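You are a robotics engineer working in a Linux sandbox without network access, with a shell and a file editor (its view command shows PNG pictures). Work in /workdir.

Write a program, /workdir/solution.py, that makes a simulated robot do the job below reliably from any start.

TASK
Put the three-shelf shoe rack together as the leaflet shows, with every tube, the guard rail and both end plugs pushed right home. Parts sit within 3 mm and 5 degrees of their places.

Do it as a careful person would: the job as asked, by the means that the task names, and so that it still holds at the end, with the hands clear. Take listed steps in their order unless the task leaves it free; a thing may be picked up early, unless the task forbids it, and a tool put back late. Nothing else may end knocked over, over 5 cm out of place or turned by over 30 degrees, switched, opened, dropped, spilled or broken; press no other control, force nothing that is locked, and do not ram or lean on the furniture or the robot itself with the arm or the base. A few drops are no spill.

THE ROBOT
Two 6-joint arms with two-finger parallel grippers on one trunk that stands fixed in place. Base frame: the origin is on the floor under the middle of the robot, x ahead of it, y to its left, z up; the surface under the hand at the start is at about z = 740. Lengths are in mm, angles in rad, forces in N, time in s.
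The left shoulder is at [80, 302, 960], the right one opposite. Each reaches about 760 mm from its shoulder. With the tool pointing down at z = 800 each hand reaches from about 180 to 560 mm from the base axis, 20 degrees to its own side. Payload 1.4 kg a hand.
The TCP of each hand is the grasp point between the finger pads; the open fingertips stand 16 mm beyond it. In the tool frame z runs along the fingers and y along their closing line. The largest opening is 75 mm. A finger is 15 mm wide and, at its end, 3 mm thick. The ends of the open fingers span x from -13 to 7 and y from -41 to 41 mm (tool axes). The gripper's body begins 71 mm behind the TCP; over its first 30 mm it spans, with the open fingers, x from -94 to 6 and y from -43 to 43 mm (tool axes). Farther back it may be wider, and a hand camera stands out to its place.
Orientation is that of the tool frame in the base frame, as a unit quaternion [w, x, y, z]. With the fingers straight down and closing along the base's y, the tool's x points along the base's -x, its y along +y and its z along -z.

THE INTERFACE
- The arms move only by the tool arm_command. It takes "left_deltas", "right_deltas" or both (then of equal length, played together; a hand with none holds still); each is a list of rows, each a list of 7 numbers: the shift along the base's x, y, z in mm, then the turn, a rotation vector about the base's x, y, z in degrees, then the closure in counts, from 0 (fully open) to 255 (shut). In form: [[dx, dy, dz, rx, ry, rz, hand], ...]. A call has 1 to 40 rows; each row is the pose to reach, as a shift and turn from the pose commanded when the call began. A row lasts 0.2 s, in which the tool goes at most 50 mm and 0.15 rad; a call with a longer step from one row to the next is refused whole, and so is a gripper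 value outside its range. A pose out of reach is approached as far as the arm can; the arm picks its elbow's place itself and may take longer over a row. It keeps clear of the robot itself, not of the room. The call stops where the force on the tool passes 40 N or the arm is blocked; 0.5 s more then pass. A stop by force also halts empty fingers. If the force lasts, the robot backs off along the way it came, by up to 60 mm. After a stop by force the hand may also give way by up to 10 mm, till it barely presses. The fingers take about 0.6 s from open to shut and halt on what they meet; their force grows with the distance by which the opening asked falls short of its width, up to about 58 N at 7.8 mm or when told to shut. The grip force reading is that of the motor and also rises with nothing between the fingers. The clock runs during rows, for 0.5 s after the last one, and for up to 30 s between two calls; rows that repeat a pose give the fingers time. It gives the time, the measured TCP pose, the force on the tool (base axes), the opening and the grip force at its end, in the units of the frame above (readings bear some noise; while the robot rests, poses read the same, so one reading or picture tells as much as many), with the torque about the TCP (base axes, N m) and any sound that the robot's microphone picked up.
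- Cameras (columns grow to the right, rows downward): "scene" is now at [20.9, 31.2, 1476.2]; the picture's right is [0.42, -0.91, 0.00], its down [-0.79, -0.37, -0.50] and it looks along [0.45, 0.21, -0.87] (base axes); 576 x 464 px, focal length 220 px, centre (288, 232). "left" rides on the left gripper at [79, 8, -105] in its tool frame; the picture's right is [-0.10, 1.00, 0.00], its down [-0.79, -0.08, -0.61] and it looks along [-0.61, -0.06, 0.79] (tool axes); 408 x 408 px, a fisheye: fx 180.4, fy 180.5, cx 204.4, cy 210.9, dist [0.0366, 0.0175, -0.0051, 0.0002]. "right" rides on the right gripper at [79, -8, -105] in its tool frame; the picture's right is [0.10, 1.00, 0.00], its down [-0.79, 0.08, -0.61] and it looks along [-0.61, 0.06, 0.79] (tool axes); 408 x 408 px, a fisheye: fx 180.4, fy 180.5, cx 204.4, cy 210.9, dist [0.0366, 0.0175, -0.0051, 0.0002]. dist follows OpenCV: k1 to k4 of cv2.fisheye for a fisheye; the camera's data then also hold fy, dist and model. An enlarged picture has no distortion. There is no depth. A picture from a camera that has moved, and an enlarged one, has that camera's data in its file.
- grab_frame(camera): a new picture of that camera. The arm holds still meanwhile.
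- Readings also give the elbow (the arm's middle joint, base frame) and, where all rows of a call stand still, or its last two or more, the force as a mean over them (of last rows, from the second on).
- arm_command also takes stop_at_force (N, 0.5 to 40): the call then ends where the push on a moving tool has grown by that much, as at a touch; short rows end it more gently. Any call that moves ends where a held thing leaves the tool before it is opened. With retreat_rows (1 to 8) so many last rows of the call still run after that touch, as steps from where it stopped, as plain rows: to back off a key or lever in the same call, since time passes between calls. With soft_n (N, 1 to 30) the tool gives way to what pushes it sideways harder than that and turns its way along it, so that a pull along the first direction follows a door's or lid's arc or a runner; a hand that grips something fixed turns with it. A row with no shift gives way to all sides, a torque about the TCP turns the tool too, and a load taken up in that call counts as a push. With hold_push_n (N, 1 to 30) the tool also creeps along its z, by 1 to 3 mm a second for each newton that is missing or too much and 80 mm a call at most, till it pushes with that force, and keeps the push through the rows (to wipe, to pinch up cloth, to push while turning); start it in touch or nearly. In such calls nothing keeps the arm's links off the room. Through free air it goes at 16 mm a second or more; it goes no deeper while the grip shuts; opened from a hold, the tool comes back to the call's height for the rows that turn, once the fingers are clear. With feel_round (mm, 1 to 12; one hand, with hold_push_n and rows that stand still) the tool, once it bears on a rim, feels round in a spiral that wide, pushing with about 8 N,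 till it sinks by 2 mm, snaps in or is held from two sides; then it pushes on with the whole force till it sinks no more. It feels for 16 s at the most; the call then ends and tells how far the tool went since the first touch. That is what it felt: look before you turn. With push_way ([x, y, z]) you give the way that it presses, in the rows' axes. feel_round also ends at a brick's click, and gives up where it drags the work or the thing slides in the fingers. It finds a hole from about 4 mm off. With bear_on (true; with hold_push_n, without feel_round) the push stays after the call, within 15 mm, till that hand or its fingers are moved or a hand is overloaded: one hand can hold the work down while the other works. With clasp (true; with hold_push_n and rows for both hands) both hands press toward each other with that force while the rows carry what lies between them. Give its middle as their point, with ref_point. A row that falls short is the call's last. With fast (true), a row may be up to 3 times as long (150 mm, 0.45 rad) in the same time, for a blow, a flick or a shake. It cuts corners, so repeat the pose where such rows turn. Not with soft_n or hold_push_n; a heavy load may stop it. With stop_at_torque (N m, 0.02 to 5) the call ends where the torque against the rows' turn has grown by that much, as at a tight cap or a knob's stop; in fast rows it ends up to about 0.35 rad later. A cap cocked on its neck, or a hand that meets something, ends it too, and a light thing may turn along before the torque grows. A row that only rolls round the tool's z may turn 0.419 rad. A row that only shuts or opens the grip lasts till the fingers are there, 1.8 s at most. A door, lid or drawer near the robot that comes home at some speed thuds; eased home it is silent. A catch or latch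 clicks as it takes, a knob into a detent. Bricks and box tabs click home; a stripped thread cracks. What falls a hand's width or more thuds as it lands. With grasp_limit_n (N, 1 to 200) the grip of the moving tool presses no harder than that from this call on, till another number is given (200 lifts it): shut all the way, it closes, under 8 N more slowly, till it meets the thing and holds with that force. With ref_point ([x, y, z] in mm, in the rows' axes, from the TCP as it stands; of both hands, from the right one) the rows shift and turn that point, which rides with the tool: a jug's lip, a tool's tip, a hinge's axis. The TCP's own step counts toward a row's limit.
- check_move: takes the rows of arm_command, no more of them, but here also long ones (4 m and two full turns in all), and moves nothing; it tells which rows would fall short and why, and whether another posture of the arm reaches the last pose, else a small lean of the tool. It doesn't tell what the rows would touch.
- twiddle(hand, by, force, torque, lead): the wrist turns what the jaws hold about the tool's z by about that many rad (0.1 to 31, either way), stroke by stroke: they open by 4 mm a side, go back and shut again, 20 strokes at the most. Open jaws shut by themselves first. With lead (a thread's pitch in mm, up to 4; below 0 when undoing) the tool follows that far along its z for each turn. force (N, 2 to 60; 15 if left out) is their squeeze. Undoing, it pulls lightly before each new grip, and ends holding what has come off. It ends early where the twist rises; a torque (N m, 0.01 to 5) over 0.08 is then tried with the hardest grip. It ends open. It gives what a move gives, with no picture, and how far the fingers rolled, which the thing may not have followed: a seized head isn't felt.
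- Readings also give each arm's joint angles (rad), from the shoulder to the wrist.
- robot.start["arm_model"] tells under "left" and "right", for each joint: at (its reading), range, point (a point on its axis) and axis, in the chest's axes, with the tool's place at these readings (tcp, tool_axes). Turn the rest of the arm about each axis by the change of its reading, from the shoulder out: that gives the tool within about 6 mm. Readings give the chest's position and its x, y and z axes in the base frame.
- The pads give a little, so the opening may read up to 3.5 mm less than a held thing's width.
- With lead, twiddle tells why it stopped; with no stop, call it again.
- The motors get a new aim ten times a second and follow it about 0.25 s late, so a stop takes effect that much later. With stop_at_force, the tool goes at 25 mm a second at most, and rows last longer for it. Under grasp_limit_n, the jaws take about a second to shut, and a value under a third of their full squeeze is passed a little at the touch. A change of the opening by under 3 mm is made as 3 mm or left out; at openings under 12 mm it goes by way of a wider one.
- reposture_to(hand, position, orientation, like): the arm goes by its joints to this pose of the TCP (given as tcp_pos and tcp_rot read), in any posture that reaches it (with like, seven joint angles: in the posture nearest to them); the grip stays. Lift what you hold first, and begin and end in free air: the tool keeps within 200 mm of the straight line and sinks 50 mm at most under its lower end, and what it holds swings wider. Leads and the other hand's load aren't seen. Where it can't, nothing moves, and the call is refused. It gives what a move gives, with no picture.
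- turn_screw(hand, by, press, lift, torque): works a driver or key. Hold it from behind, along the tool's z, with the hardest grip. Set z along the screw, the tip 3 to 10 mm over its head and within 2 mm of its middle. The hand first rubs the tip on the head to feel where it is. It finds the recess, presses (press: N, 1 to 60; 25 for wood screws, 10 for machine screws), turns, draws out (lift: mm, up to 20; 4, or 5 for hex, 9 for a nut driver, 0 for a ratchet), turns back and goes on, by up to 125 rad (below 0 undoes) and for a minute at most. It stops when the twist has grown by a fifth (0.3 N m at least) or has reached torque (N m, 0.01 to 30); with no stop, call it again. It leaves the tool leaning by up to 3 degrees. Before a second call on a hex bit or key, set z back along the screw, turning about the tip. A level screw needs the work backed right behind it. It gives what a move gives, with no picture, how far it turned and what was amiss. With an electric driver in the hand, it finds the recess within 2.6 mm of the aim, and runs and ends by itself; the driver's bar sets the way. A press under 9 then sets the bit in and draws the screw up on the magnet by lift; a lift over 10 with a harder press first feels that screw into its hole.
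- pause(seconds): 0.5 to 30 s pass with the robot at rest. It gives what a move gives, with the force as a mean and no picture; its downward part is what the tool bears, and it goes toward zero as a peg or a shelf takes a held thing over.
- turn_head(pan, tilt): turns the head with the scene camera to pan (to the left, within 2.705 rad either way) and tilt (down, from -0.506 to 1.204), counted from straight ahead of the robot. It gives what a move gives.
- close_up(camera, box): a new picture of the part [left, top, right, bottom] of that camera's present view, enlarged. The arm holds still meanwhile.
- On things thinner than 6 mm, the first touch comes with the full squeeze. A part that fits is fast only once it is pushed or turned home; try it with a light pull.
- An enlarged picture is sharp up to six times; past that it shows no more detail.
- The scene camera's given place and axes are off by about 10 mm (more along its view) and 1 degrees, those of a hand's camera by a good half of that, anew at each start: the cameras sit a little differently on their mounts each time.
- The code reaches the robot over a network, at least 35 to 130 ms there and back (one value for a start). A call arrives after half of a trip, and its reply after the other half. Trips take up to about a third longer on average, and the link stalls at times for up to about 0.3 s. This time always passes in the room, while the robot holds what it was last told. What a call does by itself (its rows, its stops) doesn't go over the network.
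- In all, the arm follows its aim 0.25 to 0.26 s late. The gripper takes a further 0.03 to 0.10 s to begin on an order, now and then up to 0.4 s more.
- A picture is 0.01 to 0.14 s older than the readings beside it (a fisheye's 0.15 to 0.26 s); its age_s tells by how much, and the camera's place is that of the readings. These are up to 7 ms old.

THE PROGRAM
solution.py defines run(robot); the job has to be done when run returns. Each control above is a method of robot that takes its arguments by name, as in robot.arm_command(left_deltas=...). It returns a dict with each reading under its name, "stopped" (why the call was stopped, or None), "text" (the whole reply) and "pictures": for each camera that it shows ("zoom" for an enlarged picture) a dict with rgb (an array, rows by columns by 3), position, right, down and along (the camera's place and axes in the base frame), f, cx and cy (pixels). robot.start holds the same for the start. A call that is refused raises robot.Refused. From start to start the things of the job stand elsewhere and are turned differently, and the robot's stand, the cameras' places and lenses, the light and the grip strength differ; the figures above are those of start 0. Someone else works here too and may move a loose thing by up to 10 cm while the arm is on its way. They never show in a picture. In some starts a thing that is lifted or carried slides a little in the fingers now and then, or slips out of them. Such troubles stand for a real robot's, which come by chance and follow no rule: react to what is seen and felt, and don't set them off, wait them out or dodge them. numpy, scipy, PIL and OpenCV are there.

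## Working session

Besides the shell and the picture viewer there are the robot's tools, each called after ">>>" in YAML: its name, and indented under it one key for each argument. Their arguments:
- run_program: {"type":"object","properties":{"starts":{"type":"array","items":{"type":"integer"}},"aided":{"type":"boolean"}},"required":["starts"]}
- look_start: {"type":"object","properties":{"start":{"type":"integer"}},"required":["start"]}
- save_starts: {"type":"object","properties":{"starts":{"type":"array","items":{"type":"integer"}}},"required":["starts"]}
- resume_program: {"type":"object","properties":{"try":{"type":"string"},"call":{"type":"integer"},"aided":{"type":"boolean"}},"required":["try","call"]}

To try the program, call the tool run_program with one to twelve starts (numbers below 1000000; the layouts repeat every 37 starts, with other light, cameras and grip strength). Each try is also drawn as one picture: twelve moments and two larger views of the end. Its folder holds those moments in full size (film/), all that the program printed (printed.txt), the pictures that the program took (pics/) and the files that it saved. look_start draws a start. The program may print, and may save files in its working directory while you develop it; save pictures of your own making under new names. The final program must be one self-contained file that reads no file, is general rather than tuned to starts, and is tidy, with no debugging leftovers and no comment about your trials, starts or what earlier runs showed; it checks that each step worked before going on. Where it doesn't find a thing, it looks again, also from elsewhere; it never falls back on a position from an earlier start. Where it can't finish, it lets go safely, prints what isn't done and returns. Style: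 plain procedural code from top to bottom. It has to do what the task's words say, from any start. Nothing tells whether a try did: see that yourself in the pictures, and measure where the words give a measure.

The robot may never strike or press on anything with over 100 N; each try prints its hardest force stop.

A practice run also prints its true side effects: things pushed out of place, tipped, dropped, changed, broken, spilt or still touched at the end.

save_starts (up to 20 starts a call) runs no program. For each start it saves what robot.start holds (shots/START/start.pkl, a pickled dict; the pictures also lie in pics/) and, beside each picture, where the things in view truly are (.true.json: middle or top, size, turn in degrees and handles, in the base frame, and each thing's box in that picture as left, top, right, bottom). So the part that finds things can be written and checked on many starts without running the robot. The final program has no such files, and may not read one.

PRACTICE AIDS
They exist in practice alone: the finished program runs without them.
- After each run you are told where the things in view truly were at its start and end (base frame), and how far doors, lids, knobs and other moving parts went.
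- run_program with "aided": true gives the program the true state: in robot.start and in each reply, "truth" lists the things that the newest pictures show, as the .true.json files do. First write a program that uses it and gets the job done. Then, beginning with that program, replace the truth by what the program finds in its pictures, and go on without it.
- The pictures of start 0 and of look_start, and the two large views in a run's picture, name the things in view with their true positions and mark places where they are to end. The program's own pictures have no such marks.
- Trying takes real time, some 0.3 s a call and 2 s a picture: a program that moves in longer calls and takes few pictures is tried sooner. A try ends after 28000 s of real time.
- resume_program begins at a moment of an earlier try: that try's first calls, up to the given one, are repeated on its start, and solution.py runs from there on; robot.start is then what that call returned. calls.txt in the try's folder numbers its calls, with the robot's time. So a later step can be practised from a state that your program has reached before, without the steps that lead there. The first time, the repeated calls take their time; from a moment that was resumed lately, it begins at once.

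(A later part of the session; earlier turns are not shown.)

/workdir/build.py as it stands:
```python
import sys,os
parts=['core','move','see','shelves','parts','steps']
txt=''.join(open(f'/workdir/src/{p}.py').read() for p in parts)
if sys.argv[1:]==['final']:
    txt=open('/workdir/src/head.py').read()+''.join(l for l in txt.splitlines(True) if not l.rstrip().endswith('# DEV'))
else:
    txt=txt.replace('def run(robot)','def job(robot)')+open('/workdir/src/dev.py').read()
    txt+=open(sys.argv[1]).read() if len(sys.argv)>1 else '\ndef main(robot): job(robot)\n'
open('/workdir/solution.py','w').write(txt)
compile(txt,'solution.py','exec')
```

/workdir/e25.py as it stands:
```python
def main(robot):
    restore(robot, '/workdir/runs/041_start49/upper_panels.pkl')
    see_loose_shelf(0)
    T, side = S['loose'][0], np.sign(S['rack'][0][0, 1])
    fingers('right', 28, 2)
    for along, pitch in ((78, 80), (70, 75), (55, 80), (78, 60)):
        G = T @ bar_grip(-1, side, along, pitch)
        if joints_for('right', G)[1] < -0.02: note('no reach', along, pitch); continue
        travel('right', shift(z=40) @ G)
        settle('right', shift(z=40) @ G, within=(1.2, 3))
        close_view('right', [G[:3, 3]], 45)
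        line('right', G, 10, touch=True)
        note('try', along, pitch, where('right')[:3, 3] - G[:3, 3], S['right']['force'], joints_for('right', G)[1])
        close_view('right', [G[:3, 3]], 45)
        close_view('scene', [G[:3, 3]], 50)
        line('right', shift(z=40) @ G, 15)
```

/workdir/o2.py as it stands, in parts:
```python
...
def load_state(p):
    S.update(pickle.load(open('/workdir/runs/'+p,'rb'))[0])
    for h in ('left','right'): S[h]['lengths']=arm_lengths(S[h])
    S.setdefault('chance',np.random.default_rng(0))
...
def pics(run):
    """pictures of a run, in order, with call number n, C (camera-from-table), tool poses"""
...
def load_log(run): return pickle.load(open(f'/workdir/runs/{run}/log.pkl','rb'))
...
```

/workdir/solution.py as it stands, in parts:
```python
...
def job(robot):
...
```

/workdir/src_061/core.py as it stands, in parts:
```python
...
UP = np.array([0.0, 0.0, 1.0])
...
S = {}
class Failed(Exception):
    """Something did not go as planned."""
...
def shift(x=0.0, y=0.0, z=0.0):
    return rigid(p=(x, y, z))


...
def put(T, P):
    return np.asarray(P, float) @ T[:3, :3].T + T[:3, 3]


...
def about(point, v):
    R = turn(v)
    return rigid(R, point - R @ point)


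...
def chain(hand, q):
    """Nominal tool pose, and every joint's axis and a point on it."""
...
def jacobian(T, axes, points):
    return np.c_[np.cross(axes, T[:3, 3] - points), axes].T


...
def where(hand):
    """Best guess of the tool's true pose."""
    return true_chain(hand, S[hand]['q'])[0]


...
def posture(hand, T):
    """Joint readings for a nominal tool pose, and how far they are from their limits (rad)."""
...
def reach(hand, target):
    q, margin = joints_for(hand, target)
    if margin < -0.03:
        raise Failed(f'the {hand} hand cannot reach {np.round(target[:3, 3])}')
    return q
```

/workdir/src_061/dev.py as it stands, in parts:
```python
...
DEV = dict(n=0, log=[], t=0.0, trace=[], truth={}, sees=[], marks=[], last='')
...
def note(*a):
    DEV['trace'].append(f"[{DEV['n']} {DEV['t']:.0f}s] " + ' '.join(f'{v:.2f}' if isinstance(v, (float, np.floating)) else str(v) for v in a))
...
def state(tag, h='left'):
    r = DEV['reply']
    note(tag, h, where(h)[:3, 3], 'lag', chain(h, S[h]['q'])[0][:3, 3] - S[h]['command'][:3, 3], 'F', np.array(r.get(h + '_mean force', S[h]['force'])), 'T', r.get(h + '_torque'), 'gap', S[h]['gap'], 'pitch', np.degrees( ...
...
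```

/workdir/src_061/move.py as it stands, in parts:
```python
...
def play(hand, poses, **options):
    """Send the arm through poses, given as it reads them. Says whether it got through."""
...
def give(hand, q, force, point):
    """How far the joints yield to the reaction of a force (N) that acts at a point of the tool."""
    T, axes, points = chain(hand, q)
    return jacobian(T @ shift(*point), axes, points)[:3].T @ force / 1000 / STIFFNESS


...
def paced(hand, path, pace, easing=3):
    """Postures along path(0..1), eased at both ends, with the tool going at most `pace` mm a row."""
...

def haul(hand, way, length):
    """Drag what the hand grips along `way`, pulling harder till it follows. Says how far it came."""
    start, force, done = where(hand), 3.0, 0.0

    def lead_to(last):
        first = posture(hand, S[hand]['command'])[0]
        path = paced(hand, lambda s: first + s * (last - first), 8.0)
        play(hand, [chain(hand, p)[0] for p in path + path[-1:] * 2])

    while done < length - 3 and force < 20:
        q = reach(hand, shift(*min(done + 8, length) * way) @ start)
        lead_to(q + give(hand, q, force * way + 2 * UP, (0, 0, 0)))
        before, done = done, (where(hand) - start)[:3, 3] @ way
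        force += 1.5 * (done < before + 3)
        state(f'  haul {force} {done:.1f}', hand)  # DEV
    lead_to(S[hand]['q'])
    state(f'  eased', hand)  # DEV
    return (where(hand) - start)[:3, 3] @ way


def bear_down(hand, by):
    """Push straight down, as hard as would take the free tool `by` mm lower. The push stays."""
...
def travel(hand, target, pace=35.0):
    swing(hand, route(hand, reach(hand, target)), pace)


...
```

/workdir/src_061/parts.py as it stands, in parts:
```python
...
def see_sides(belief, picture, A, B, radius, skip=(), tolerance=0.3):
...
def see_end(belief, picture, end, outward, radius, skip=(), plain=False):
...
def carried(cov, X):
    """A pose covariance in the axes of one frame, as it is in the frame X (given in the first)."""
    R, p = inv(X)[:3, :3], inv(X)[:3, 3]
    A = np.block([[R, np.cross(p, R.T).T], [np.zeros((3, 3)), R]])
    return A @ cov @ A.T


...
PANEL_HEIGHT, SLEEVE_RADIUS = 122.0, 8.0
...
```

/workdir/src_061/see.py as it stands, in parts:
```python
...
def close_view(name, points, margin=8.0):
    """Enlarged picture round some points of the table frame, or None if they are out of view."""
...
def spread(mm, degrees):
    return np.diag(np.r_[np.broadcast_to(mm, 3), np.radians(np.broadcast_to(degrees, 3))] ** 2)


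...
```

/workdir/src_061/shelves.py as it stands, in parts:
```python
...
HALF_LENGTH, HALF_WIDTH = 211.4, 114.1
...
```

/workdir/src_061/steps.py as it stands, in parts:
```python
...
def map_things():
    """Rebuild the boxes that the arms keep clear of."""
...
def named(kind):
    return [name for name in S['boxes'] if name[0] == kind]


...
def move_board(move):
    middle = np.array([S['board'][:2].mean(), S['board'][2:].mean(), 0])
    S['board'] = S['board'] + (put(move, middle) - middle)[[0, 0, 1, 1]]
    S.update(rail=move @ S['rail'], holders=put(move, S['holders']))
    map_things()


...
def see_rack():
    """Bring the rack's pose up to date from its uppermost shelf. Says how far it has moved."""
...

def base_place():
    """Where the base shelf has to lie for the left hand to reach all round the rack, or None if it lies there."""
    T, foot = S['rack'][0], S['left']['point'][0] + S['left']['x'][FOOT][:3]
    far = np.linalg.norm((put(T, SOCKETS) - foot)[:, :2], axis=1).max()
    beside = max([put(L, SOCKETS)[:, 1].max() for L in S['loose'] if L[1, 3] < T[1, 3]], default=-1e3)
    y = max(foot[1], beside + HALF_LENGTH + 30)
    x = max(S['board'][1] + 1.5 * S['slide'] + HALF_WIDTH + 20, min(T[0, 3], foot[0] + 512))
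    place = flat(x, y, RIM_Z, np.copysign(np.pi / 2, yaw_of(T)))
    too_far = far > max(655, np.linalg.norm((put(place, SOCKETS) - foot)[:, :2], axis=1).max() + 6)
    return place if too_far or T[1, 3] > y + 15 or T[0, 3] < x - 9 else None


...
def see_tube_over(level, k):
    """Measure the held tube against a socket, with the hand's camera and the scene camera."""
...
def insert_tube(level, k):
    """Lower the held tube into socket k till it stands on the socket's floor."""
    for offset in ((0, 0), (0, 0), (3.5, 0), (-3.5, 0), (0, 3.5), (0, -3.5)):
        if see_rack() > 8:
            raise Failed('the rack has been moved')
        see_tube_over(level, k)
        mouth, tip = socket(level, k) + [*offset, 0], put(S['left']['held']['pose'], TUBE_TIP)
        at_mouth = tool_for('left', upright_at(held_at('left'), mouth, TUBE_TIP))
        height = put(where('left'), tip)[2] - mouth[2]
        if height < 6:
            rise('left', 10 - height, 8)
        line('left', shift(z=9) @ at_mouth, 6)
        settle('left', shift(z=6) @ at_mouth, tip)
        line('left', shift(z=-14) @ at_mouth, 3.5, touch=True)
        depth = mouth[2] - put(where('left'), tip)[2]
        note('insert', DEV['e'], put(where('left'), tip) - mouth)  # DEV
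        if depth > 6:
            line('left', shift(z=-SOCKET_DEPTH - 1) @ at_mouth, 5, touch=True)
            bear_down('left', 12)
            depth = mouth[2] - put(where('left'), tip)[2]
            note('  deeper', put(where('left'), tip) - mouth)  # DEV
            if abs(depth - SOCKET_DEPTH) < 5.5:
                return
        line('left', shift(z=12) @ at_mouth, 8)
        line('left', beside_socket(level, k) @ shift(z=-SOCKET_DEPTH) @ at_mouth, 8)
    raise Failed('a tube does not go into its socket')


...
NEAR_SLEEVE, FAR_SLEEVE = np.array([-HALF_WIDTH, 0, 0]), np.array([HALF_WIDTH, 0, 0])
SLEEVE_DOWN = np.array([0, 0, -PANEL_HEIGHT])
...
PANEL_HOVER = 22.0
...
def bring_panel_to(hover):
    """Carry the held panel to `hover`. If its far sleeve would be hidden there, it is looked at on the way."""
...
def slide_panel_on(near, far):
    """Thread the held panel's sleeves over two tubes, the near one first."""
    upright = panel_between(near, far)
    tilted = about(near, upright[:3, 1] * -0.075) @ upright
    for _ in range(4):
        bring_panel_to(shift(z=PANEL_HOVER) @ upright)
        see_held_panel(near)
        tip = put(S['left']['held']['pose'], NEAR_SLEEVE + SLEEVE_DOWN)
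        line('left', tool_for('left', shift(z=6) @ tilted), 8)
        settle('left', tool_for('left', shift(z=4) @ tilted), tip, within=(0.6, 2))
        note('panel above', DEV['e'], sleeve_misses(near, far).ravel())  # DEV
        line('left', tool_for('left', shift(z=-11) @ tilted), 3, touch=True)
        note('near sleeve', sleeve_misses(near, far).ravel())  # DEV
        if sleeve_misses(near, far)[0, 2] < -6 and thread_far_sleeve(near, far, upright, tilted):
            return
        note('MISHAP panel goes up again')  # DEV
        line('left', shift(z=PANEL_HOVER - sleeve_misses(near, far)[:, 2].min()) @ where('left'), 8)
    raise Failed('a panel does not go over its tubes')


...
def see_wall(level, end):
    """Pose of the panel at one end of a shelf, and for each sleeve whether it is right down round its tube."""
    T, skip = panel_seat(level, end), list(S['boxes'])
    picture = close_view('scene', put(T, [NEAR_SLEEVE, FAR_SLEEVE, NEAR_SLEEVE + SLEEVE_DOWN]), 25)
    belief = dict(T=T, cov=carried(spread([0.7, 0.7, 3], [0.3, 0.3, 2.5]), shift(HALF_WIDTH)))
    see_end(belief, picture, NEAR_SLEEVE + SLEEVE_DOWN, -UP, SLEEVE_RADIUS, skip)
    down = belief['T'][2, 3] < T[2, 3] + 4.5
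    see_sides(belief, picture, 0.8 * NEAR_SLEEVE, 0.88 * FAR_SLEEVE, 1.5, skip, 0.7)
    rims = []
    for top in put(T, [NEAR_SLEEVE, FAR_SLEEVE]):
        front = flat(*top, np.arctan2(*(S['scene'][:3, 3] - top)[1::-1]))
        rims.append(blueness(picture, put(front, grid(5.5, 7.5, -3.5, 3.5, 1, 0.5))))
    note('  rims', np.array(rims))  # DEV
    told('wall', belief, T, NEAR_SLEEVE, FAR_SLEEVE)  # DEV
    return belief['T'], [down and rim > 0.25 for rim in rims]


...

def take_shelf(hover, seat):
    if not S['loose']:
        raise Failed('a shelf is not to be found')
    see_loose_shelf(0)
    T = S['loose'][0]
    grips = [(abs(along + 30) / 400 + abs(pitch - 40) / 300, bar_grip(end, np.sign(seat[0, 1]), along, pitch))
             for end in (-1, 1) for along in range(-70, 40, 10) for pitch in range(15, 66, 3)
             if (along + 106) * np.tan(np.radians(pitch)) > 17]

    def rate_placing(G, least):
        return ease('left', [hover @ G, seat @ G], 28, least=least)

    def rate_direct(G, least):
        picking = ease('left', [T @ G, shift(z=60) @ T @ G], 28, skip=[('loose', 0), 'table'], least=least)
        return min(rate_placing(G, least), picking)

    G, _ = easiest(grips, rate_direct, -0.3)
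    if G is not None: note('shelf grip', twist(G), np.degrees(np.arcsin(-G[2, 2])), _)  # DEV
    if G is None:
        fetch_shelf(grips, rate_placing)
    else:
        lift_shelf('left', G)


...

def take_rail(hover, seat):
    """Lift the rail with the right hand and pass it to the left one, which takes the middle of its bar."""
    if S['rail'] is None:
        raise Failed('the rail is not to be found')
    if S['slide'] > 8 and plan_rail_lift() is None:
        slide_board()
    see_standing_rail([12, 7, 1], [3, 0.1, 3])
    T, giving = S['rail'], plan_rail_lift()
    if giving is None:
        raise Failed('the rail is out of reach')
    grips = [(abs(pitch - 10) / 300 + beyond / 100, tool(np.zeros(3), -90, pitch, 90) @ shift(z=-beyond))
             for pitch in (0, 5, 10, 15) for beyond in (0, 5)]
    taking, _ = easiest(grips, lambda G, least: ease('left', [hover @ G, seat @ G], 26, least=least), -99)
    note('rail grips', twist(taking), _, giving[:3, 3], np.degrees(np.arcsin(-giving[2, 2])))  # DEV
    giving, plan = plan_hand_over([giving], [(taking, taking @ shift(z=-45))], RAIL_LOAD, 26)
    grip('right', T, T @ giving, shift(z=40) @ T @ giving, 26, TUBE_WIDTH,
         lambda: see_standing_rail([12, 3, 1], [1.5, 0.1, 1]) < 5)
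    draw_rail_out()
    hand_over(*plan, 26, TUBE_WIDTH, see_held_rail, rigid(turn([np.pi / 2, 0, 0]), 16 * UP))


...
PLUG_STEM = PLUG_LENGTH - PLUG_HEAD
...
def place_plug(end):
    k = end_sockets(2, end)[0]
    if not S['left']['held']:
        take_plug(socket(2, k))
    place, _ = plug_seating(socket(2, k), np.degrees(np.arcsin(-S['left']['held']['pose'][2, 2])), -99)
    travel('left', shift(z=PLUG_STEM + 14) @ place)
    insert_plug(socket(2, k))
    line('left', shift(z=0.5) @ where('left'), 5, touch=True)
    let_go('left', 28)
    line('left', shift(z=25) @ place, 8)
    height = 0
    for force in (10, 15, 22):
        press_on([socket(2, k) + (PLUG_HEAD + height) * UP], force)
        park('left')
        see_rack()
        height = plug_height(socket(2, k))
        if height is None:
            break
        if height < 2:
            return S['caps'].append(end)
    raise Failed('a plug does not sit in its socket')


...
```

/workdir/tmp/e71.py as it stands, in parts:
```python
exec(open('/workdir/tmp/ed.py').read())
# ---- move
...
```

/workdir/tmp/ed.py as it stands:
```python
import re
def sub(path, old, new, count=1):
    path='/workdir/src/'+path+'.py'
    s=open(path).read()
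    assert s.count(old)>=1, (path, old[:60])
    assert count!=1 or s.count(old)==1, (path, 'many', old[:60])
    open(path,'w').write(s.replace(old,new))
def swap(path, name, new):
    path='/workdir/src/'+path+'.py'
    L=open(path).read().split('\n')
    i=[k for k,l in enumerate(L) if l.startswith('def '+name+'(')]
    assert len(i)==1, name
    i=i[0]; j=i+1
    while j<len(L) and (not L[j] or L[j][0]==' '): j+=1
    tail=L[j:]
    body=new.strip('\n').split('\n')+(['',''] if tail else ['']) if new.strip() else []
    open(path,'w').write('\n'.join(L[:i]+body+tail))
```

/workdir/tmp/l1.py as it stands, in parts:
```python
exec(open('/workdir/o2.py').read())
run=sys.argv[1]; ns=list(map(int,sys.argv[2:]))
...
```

View /workdir/tmp/a.png

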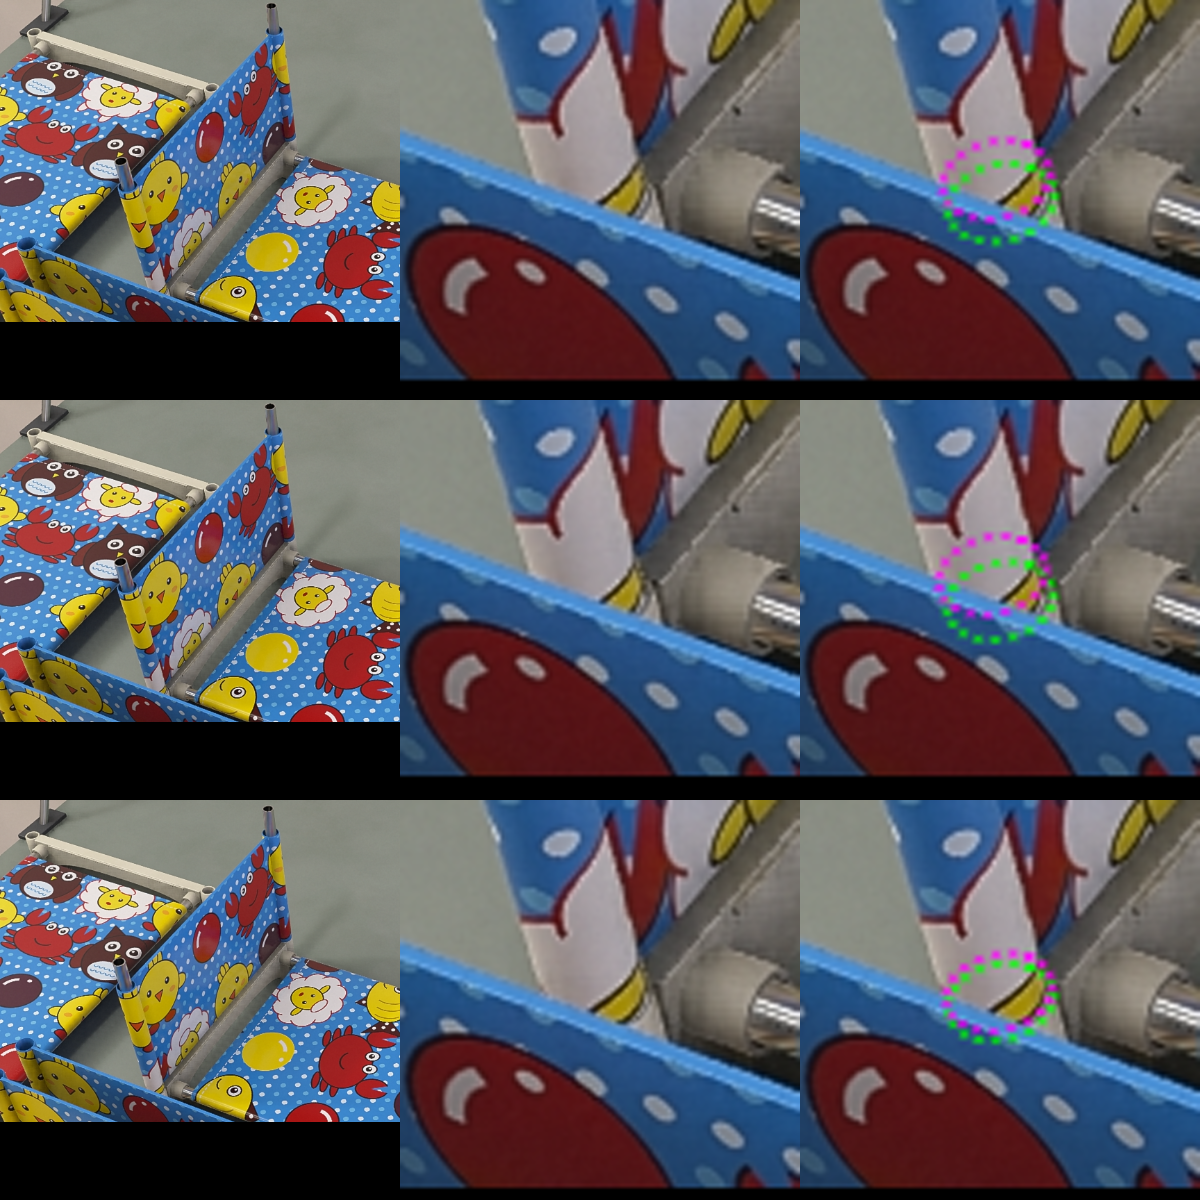

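```bash
cd /workdir && grep -h "MISHAP" runs/0[4-6]*_start*/trace.txt | sed 's/^\[[0-9]* [0-9]*s\] //; s/\[.*//' | cut -c1-90 | sort | uniq -c | sort -rn | head -30; grep -l "no longer where\|has been moved" runs/*/trace.txt; grep -h " wall " runs/06*/trace.txt | sed 's/.*turn//' | awk '{for(i=1;i<=NF;i++) if($i=="moved"){s=""; for(j=i+1;$j!="sd";j++) s=s" "$j; gsub(/[][]/,"",s); split(s,a," "); printf "%.1f ", a[3]; break}}'; echo; grep -h " wall " runs/06*/trace.txt | grep -c "NO"
```

```text
     26 MISHAP the fingers do not get hold of a part
     23 MISHAP the rail is not to be found
     18 MISHAP panel is not down 
     12 MISHAP rail is not down
      8 MISHAP the rail is out of reach
      7 MISHAP the left arm finds no free way
      7 MISHAP panel goes up again
      7 MISHAP no panel is found that can be brought to the rack
      6 MISHAP the rail is not to be seen
      6 MISHAP the left hand cannot reach 
      6 MISHAP no grip on the base shelf is within reach
      5 MISHAP the right hand cannot reach 
      5 MISHAP the rack has been moved
      4 MISHAP a panel does not go over both its tubes
      3 MISHAP a part slipped out of the left hand
      2 MISHAP rail is not down 
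      2 MISHAP a part is no longer where it was
      2 MISHAP a panel does not go over its tubes
      1 MISHAP the right arm finds no free way
      1 MISHAP the rail does not go right down
      1 MISHAP the rail does not go into its sockets
      1 MISHAP the left hand does not get hold of the part
      1 MISHAP the hands find no place to meet
runs/041_start39/trace.txt
runs/044_start79/trace.txt
runs/044_start92/trace.txt
runs/048_start21/trace.txt
runs/048_start26/trace.txt
runs/048_start28/trace.txt
1.0 0.9 0.7 0.2 1.1 0.7 0.8 1.6 0.8 2.2 1.0 0.3 0.8 0.7 0.9 2.0 1.6 0.9 0.8 0.4 0.6 0.6 0.5 0.1 0.7 0.6 0.8 0.1 0.9 0.5 0.5 1.4 0.6 1.0 1.8 2.1 1.0 0.3 2.4 1.5 0.9 1.3 1.0 1.7 0.9 0.8 1.5 0.8 1.0 4.2 5.2 1.7 0.5 1.1 0.7 2.5 1.9 2.4 0.8 0.7 0.6 2.0 0.8 0.3 0.6 0.3 0.7 0.8 0.9 1.6 0.7 0.9 1.0 0.6 0.6 0.8 -0.0 1.6 1.0 2.1 0.9 1.7 1.1 1.2 2.6 0.4 
2
```

```bash
cd /workdir && for r in 041_start39 044_start79 044_start92 048_start21 048_start26 048_start28; do echo == $r; grep -B4 -A3 -m1 "no longer where\|has been moved" runs/$r/trace.txt | cut -c1-190; done
```

```text
== 041_start39
[379 590s] post scene mouth 1.00 s0|scene sides 1.7 s1 turn [0.03 0.02 0.  ] moved [-0.12  0.04 -0.  ] sd [0.5 0.4 0. ]
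[379 590s] plan panel 0 25.00 -11.00 [-116.55    0.48  -11.84] 0.79
[380 590s] standing scene mouth 0.80 s0|scene mouth 0.69 s0|scene sides 1.9 s2 turn [-0.23 -0.01 -0.01] moved [-0.71 -1.2  -0.05] sd [0.4 0.3 0.5]
[383 597s] there left sides 1.7 s23 NO turn [0. 0. 0.] moved [0. 0. 0.] sd [2.7 2.7 2.7]
[383 597s] MISHAP a part is no longer where it was
[387 604s] see_shelf 91 [580.66 310.19 945.    -0.    -0.   -90.45]
[388 604s] search 0.91 [509. -53.] 0.00
[388 604s] search 0.47 [577. 311.] -90.00
== 044_start79
[509 761s] rail stands scene sides 1.7 s36 NO|scene sides 1.6 s22 NO|scene sides 1.6 s22 NO|scene sides 1.6 s2 turn [ 0.05 -0.    0.22] moved [0.54 5.6  0.02] sd [1.1 2.6 1. ]
[509 761s] rail grips [0.   0.   0.   1.75 0.   0.  ] 1.00 [-125.    0.    0.] 50.00 0.76
[509 761s] meeting [-125.    0.    0.] [0. 0. 0.] [340.   0. 980.] 80.00 0.97
[513 770s] rail stands scene sides 1.7 s34 NO|scene sides 2.0 s15|scene sides 1.8 s13|scene sides 2.1 s11 turn [ 1.54 -0.   -2.77] moved [ 7.93 -1.64 -0.03] sd [0.4 0.4 1. ]
[513 770s] MISHAP a part is no longer where it was
[517 779s] see_shelf 87 [ 581.1   294.33 1112.     -0.     -0.    -90.27]
[521 779s] bar 1.59 [263.02 330.28 828.5    0.     0.     1.57]
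[522 779s] see_shelf 87 [ 581.1   294.32 1112.     -0.     -0.    -90.28]
== 044_start92
[94 135s]   deeper [  1.13   0.19 -21.32]
[97 139s] plan tube 0 2 (32, 65) 0.91
[100 144s] there left sides 2.1 s2|left end 4.4 s0 turn [-0.41 -0.23 -0.  ] moved [ 0.28  0.49 -0.29] sd [1.1 0.5 0.9]
[108 160s] see_shelf 42 [572.43 313.1  778.    -0.     0.   -88.1 ]
[108 160s] MISHAP the rack has been moved
[110 167s] see_shelf 87 [572.33 313.08 778.    -0.     0.   -88.05]
[111 167s] search 0.92 [501. -69.] 0.00
[111 167s] search 0.89 [509. 763.] 0.00
== 048_start21
[117 201s]   deeper [  8.43  -5.03 -20.59]
[120 206s] plan tube 0 1 (32, 35) 0.90
[123 210s] there left sides 1.7 s2|left end 4.2 s0 turn [ 0.05  0.32 -0.  ] moved [-0.31  0.87 -0.29] sd [1.4 0.4 0.4]
[132 228s] see_shelf 86 [581.44 288.94 778.    -0.     0.   -89.2 ]
[132 228s] MISHAP the rack has been moved
[134 235s] see_shelf 89 [581.47 288.91 778.    -0.     0.   -89.2 ]
[135 235s] search 0.91 [497. -65.] 0.00
[135 235s] search 0.87 [581. 291.] -90.00
== 048_start26
[116 210s]   deeper [  8.62  -3.9  -19.63]
[119 215s] plan tube 0 1 (32, 30) 0.88
[122 220s] there left sides 2.1 s1|left end 3.6 s0 turn [-0.45 -0.04 -0.  ] moved [-0.05 -0.86 -0.22] sd [1.4 0.5 0.3]
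[131 238s] see_shelf 90 [575.55 302.71 778.     0.     0.   -88.52]
[131 238s] MISHAP the rack has been moved
[133 245s] see_shelf 89 [575.44 302.71 778.     0.     0.   -88.52]
[134 245s] search 0.93 [493. -69.] 0.00
[134 245s] search 0.89 [509. 759.] 0.00
== 048_start28
[140 239s]   deeper [  8.65   2.37 -18.74]
[143 244s] plan tube 0 0 (32, 50) 0.82
[146 249s] there left sides 1.9 s1|left end 4.3 s0 turn [ 0.02  0.18 -0.  ] moved [-0.08  0.44 -0.44] sd [1.3 0.3 0.6]
[154 265s] see_shelf 91 [580.76 299.3  778.    -0.    -0.   -90.91]
[154 265s] MISHAP the rack has been moved
[156 272s] see_shelf 85 [580.79 299.31 778.    -0.     0.   -90.92]
[157 272s] search 0.92 [485. -65.] 0.00
[157 272s] search 0.89 [581. 299.] -90.00
```

```bash
cd /workdir && cat > tmp/e72.py <<'EOF'
exec(open('/workdir/tmp/ed.py').read())
swap('move','haul','''def haul(hand, way, length):
    """Drag what the hand grips along `way`, leading the soft arm on by small steps. Says how far it came."""
    start, q = where(hand), S[hand]['q']
    softness = way @ jacobian(*chain(hand, q))[:3] @ give(hand, q, way, (0, 0, 0))
    done, aim = 0.0, 2 * softness

    def lead_to(last):
        first = posture(hand, S[hand]['command'])[0]
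        path = paced(hand, lambda s: first + s * (last - first), 8.0)
        play(hand, [chain(hand, p)[0] for p in path + path[-1:] * 2])

    while done < length - 5 and aim - done < 20 * softness:
        aim += 5
        q = reach(hand, shift(*done * way) @ start)
        lead_to(q + give(hand, q, (aim - done) / softness * way + 2 * UP, (0, 0, 0)))
        done = (where(hand) - start)[:3, 3] @ way
        state(f'  haul {(aim - done) / softness:.1f} {done:.1f}', hand)  # DEV
    lead_to(S[hand]['q'])
    state(f'  eased', hand)  # DEV
    return (where(hand) - start)[:3, 3] @ way
''')
sub('steps','''def base_place():''','''def check_rack():
    """Make sure that the rack has stayed in its place while the left hand fetched a part."""
    before = where('left')
    if see_rack() > 8:
        raise Failed('the rack has been moved')
    if np.linalg.norm(where('left')[:3, 3] - before[:3, 3]) > 20:
        note('MISHAP rack was hidden')  # DEV
        travel('left', before, 25)


def base_place():''')
sub('steps','''        if see_rack() > 8:
            raise Failed('the rack has been moved')
        see_tube_over(level, k)
''','''        check_rack()
        see_tube_over(level, k)
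''')
sub('steps','''        bring_panel_to(shift(z=PANEL_HOVER) @ upright)
''','''        bring_panel_to(shift(z=PANEL_HOVER) @ upright)
        check_rack()
''')
sub('steps','''            take_shelf(hover, seat)
''','''            take_shelf(hover, seat)
            check_rack()
''')
sub('steps','''            take_rail(hover, seat)
''','''            take_rail(hover, seat)
            check_rack()
''')
sub('steps','''    travel('left', shift(z=PLUG_STEM + 14) @ place)
''','''    travel('left', shift(z=PLUG_STEM + 14) @ place)
    check_rack()
''')
sub('steps','''    T, skip = panel_seat(level, end), list(S['boxes'])
    picture = close_view('scene', put(T, [NEAR_SLEEVE, FAR_SLEEVE, NEAR_SLEEVE + SLEEVE_DOWN]), 25)
    belief = dict(T=T, cov=carried(spread([0.7, 0.7, 3], [0.3, 0.3, 2.5]), shift(HALF_WIDTH)))
    see_end(belief, picture, NEAR_SLEEVE + SLEEVE_DOWN, -UP, SLEEVE_RADIUS, skip)
    down = belief['T'][2, 3] < T[2, 3] + 4.5
    see_sides(belief, picture, 0.8 * NEAR_SLEEVE, 0.88 * FAR_SLEEVE, 1.5, skip, 0.7)
''','''    T, skip = panel_seat(level, end), [name for name in S['boxes'] if name not in named('panel') + named('tube')]
    picture = close_view('scene', put(T, [NEAR_SLEEVE, FAR_SLEEVE, NEAR_SLEEVE + SLEEVE_DOWN]), 25)
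    belief = dict(T=T, cov=carried(spread([0.7, 0.7, 3], [0.3, 0.3, 2.5]), shift(HALF_WIDTH)))
    see_end(belief, picture, NEAR_SLEEVE + SLEEVE_DOWN, -UP, SLEEVE_RADIUS, skip)
    see_sides(belief, picture, 0.8 * NEAR_SLEEVE, 0.88 * FAR_SLEEVE, 1.5, skip, 0.7)
    down = put(belief['T'], NEAR_SLEEVE)[2] < T[2, 3] + 4.5
''')
EOF
python3 tmp/e72.py && python3 build.py && cat > tmp/l2.py <<'EOF'
# see_wall again on recorded pictures
exec(open('/workdir/o2.py').read())
for run in sys.argv[1:]:
    P={p['n']:p for p in pics(run)}; log=load_log(run); out=[]
    walls=[e for e in log if any(t[0]=='wall' for t in e.get('told',[]))]
    for e in walls:
        T=[t for t in e['told'] if t[0]=='wall'][0][2]; level=int(T[2,3]>1000)
        load_state(run+('/upper_panels.pkl' if level else '/lower_panels.pkl'))
        rack=[ [x for x in e['told'] if x[0]=='wall'][0] ]
        end=min((-1,1),key=lambda end:np.linalg.norm(panel_seat(level,end)[:3,3]-T[:3,3]))
        panel_seat_=panel_seat
        panel_seat=lambda *a:T; close_view=lambda *a:P[e['n']]; DEV['trace']=[]
        Tb,ok=see_wall(level,end); panel_seat=panel_seat_
        out.append(f"{put(Tb,NEAR_SLEEVE)[2]-T[2,3]:.1f}{'' if 'end' in DEV['trace'][-1] else 'h'}{'' if all(ok) else '!'}")
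    print(run,*out)
EOF
python3 tmp/l2.py $(cd runs; ls -d 061_* 060_start19[4579] 060_start20[0-35])
```

```text
060_start194 1.0 0.9 0.7 0.3
060_start195 1.1 0.7 0.8 1.6
060_start197 0.8 0.7h 1.0 0.3
060_start199 0.8 0.7 0.9 2.0
060_start200 1.6 0.9 0.8 0.4
060_start201 0.6 0.6 0.5 0.1
060_start202 0.7 0.6 0.8 0.1
060_start203 0.9 0.5 0.5 1.4
060_start205 0.6 0.5h 1.8 2.1
061_start196 1.0 0.3 2.4 1.5
061_start198 0.9 1.3 1.0 1.7
061_start204 1.0 0.8 1.5 0.8
061_start229 1.0 0.8h 0.5h 0.2h 0.5 1.1
061_start230 0.7 2.5 1.9 2.4
061_start231 0.9 0.7 0.6 2.0
061_start232 0.8 0.3 0.6 0.3
061_start238 0.6 0.8 0.9 1.6
061_start245 0.7 0.9 1.0 0.6
061_start247 0.6 -0.1h -0.0 1.6
061_start254 1.0 2.1 0.9 1.7
061_start257 1.1 1.2 2.6 0.4
```

```bash
cd /workdir && cat > tmp/x5.py <<'EOF'

def main(robot):
    g = globals(); seen = {}
    def moved(T, x, y, a): return shift(x, y) @ about(T[:3, 3], np.radians(a) * UP)
    def rack(x, y, a=0):
        M = moved(S['rack'][0], x, y, a); S['rack'] = [M @ T for T in S['rack']]
    def board(x, y):
        M = shift(x, y); S['tubes'] = [M @ T for T in S['tubes']]; S['panels'] = [M @ T for T in S['panels']]; move_board(M)
    def loose(x, y, a): S['loose'][0] = moved(S['loose'][0], x, y, a) @ S['loose'][0]
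    def hook(name, n, f, after=False):
        old = g[name]; key = (name, n, after); seen[key] = 0
        def new(*a):
            seen[key] += 1
            if seen[key] == n and not after: note('FALSIFY before', name); f(); map_things()
            r = old(*a)
            if seen[key] == n and after: note('FALSIFY after', name); f(); map_things()
            return r
        g[name] = new
    hook('bring_base_near', 1, lambda: rack(40, -50, 10))
    hook('take_tube', 2, lambda: board(10, 30))
    hook('take_tube', 5, lambda: rack(-20, 25), True)
    hook('place_panel', 1, lambda: rack(-25, 30))
    hook('take_shelf', 1, lambda: loose(50, 60, 12))
    hook('take_shelf', 1, lambda: rack(20, -30), True)
    hook('place_panels', 3, lambda: board(10, -40))
    hook('take_shelf', 2, lambda: loose(60, -40, -8))
    hook('take_shelf', 2, lambda: rack(20, 30), True)
    hook('take_rail', 1, lambda: S.update(rail=shift(30, 40) @ S['rail']))
    hook('take_plug', 1, lambda: rack(-15, 20), True)
    job(robot)
EOF
python3 build.py tmp/x5.py
```

```text
(no output)
```

>>> run_program:
  starts: [259,267,266]

```text
start 259: the program ran to its end; ended at 1215 s after 721 calls; force stops 0; side effects: none; picture: runs/062_start259/film.png
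truly, at the start (base frame, mm): printed rack shelf middle [596.0, 337.0, 759.0], turned -91.0 degrees; printed rack shelf middle [506.0, 748.0, 759.0], turned -1.0 degrees; printed rack shelf middle [500.0, -70.0, 759.0], turned 0.0 degrees; upright rack tube middle [359.0, 294.0, 833.0], turned -90.0 degrees; upright rack tube middle [359.0, 243.0, 833.0], turned -90.0 degrees; upright rack tube middle [359.0, 191.0, 833.0], turned -90.0 degrees; upright rack tube middle [359.0, 138.0, 833.0], turned -90.0 degrees; upright rack tube middle [415.0, 294.0, 833.0], turned -90.0 degrees; upright rack tube middle [415.0, 242.0, 833.0], turned -90.0 degrees; upright rack tube middle [415.0, 191.0, 833.0], turned -90.0 degrees; upright rack tube middle [415.0, 138.0, 833.0], turned -90.0 degrees; stiff rack panel middle [309.0, 465.0, 812.0], turned -90.0 degrees; stiff rack panel middle [346.0, 465.0, 812.0], turned -90.0 degrees; stiff rack panel middle [383.0, 465.0, 812.0], turned -90.0 degrees; stiff rack panel middle [420.0, 465.0, 812.0], turned -90.0 degrees; rack end plug middle [309.0, 260.0, 766.0], turned -90.0 degrees
truly, at the end (base frame, mm): printed rack shelf middle [580.0, 291.0, 759.0], turned -93.0 degrees; printed rack shelf middle [580.0, 291.0, 926.0], turned -93.0 degrees; printed rack shelf middle [580.0, 291.0, 1093.0], turned -93.0 degrees; stiff rack panel middle [592.0, 502.0, 839.0], turned 177.0 degrees; stiff rack panel middle [592.0, 502.0, 1006.0], turned 177.0 degrees; stiff rack panel middle [567.0, 80.0, 1006.0], turned 177.0 degrees; stiff rack panel middle [568.0, 80.0, 839.0], turned 177.0 degrees; rack end plug middle [479.0, 509.0, 1110.0], turned -36.0 degrees; rack end plug middle [453.0, 87.0, 1110.0], turned -78.0 degrees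; bent guard rail middle [694.0, 284.0, 1134.0], turned -93.0 degrees; small red t-shirt middle [471.0, -315.0, 776.0], its own corners (two of the hem, then the upper outer ends) [[475.0, -394.0, 745.0], [467.0, -322.0, 745.0], [569.0, -266.0, 745.0], [394.0, -370.0, 745.0]], the middle of its top edge [494.0, -231.0, 749.0], 20% lying open; washing basket middle [480.0, -318.0, 785.0], turned 0.0 degrees
The rack is put together.

start 267: the program ran to its end; ended at 727 s after 534 calls; force stops 0; side effects: none; picture: runs/062_start267/film.png
truly, at the start (base frame, mm): printed rack shelf middle [501.0, 358.0, 759.0], turned -88.0 degrees; printed rack shelf middle [400.0, 750.0, 759.0], turned 0.0 degrees; printed rack shelf middle [410.0, -70.0, 759.0], turned 0.0 degrees; upright rack tube middle [261.0, 303.0, 833.0], turned -91.0 degrees; upright rack tube middle [260.0, 251.0, 833.0], turned -91.0 degrees; upright rack tube middle [260.0, 199.0, 833.0], turned -91.0 degrees; upright rack tube middle [259.0, 147.0, 833.0], turned -91.0 degrees; upright rack tube middle [317.0, 302.0, 833.0], turned -91.0 degrees; upright rack tube middle [316.0, 250.0, 833.0], turned -91.0 degrees; upright rack tube middle [316.0, 198.0, 833.0], turned -91.0 degrees; upright rack tube middle [315.0, 146.0, 833.0], turned -91.0 degrees; stiff rack panel middle [213.0, 474.0, 812.0], turned -91.0 degrees; stiff rack panel middle [250.0, 475.0, 812.0], turned -91.0 degrees; stiff rack panel middle [287.0, 473.0, 812.0], turned -91.0 degrees; stiff rack panel middle [324.0, 472.0, 812.0], turned -91.0 degrees; rack end plug middle [210.0, 269.0, 766.0], turned -91.0 degrees
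truly, at the end (base frame, mm): printed rack shelf middle [520.0, 304.0, 759.0], turned -90.0 degrees; printed rack shelf middle [520.0, 305.0, 926.0], turned -90.0 degrees; printed rack shelf middle [410.0, -70.0, 759.0], turned 0.0 degrees; upright rack tube middle [633.0, 92.0, 842.0], turned -94.0 degrees; upright rack tube middle [635.0, 515.0, 842.0], turned -38.0 degrees; upright rack tube middle [633.0, 93.0, 1009.0], turned -54.0 degrees; upright rack tube middle [406.0, 94.0, 1009.0], turned -84.0 degrees; upright rack tube middle [405.0, 93.0, 842.0], turned -93.0 degrees; upright rack tube middle [407.0, 516.0, 842.0], turned -59.0 degrees; upright rack tube middle [636.0, 515.0, 1009.0], turned -30.0 degrees; upright rack tube middle [407.0, 517.0, 1009.0], turned -38.0 degrees; stiff rack panel middle [521.0, 515.0, 839.0], turned 180.0 degrees; stiff rack panel middle [250.0, 475.0, 812.0], turned -91.0 degrees; stiff rack panel middle [287.0, 473.0, 812.0], turned -91.0 degrees; stiff rack panel middle [519.0, 92.0, 839.0], turned 180.0 degrees; rack end plug middle [210.0, 269.0, 766.0], turned -91.0 degrees
Stopped, as a tube does not stand in its socket. Not done: the upper tubes, the upper panels, the top shelf, the guard rail, the end plugs.

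start 266: the program ran to its end; ended at 459 s after 343 calls; force stops 0; side effects: none; picture: runs/062_start266/film.png
truly, at the start (base frame, mm): printed rack shelf middle [645.0, 340.0, 759.0], turned -90.0 degrees; printed rack shelf middle [550.0, 750.0, 759.0], turned 0.0 degrees; printed rack shelf middle [550.0, -70.0, 759.0], turned 0.0 degrees; upright rack tube middle [409.0, 294.0, 833.0], turned -90.0 degrees; upright rack tube middle [409.0, 243.0, 833.0], turned -90.0 degrees; upright rack tube middle [409.0, 191.0, 833.0], turned -90.0 degrees; upright rack tube middle [409.0, 138.0, 833.0], turned -90.0 degrees; upright rack tube middle [465.0, 294.0, 833.0], turned -90.0 degrees; upright rack tube middle [465.0, 242.0, 833.0], turned -90.0 degrees; upright rack tube middle [465.0, 191.0, 833.0], turned -90.0 degrees; upright rack tube middle [465.0, 138.0, 833.0], turned -90.0 degrees; stiff rack panel middle [359.0, 465.0, 812.0], turned -90.0 degrees; stiff rack panel middle [396.0, 465.0, 812.0], turned -90.0 degrees; stiff rack panel middle [433.0, 465.0, 812.0], turned -90.0 degrees; stiff rack panel middle [470.0, 465.0, 812.0], turned -90.0 degrees; rack end plug middle [359.0, 260.0, 766.0], turned -90.0 degrees
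truly, at the end (base frame, mm): printed rack shelf middle [657.0, 251.0, 759.0], turned -97.0 degrees; printed rack shelf middle [550.0, 750.0, 759.0], turned 0.0 degrees; printed rack shelf middle [552.0, -77.0, 759.0], turned -2.0 degrees; upright rack tube middle [745.0, 28.0, 842.0], turned -126.0 degrees; upright rack tube middle [795.0, 448.0, 842.0], turned -81.0 degrees; upright rack tube middle [409.0, 191.0, 833.0], turned -90.0 degrees; upright rack tube middle [409.0, 138.0, 833.0], turned -90.0 degrees; upright rack tube middle [519.0, 55.0, 842.0], turned -108.0 degrees; upright rack tube middle [569.0, 475.0, 842.0], turned 10.0 degrees; upright rack tube middle [465.0, 190.0, 833.0], turned -90.0 degrees; upright rack tube middle [465.0, 138.0, 833.0], turned -90.0 degrees; stiff rack panel middle [359.0, 465.0, 812.0], turned -90.0 degrees; stiff rack panel middle [396.0, 465.0, 812.0], turned -90.0 degrees; stiff rack panel middle [433.0, 464.0, 812.0], turned -90.0 degrees; stiff rack panel middle [462.0, 465.0, 812.0], turned -85.0 degrees; rack end plug middle [359.0, 180.0, 766.0], turned -90.0 degrees
Stopped, as the left hand cannot reach [ 513.   66. 1060.]. Not done: the lower panels, the middle shelf, the upper tubes, the upper panels, the top shelf, the guard rail, the end plugs.
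```

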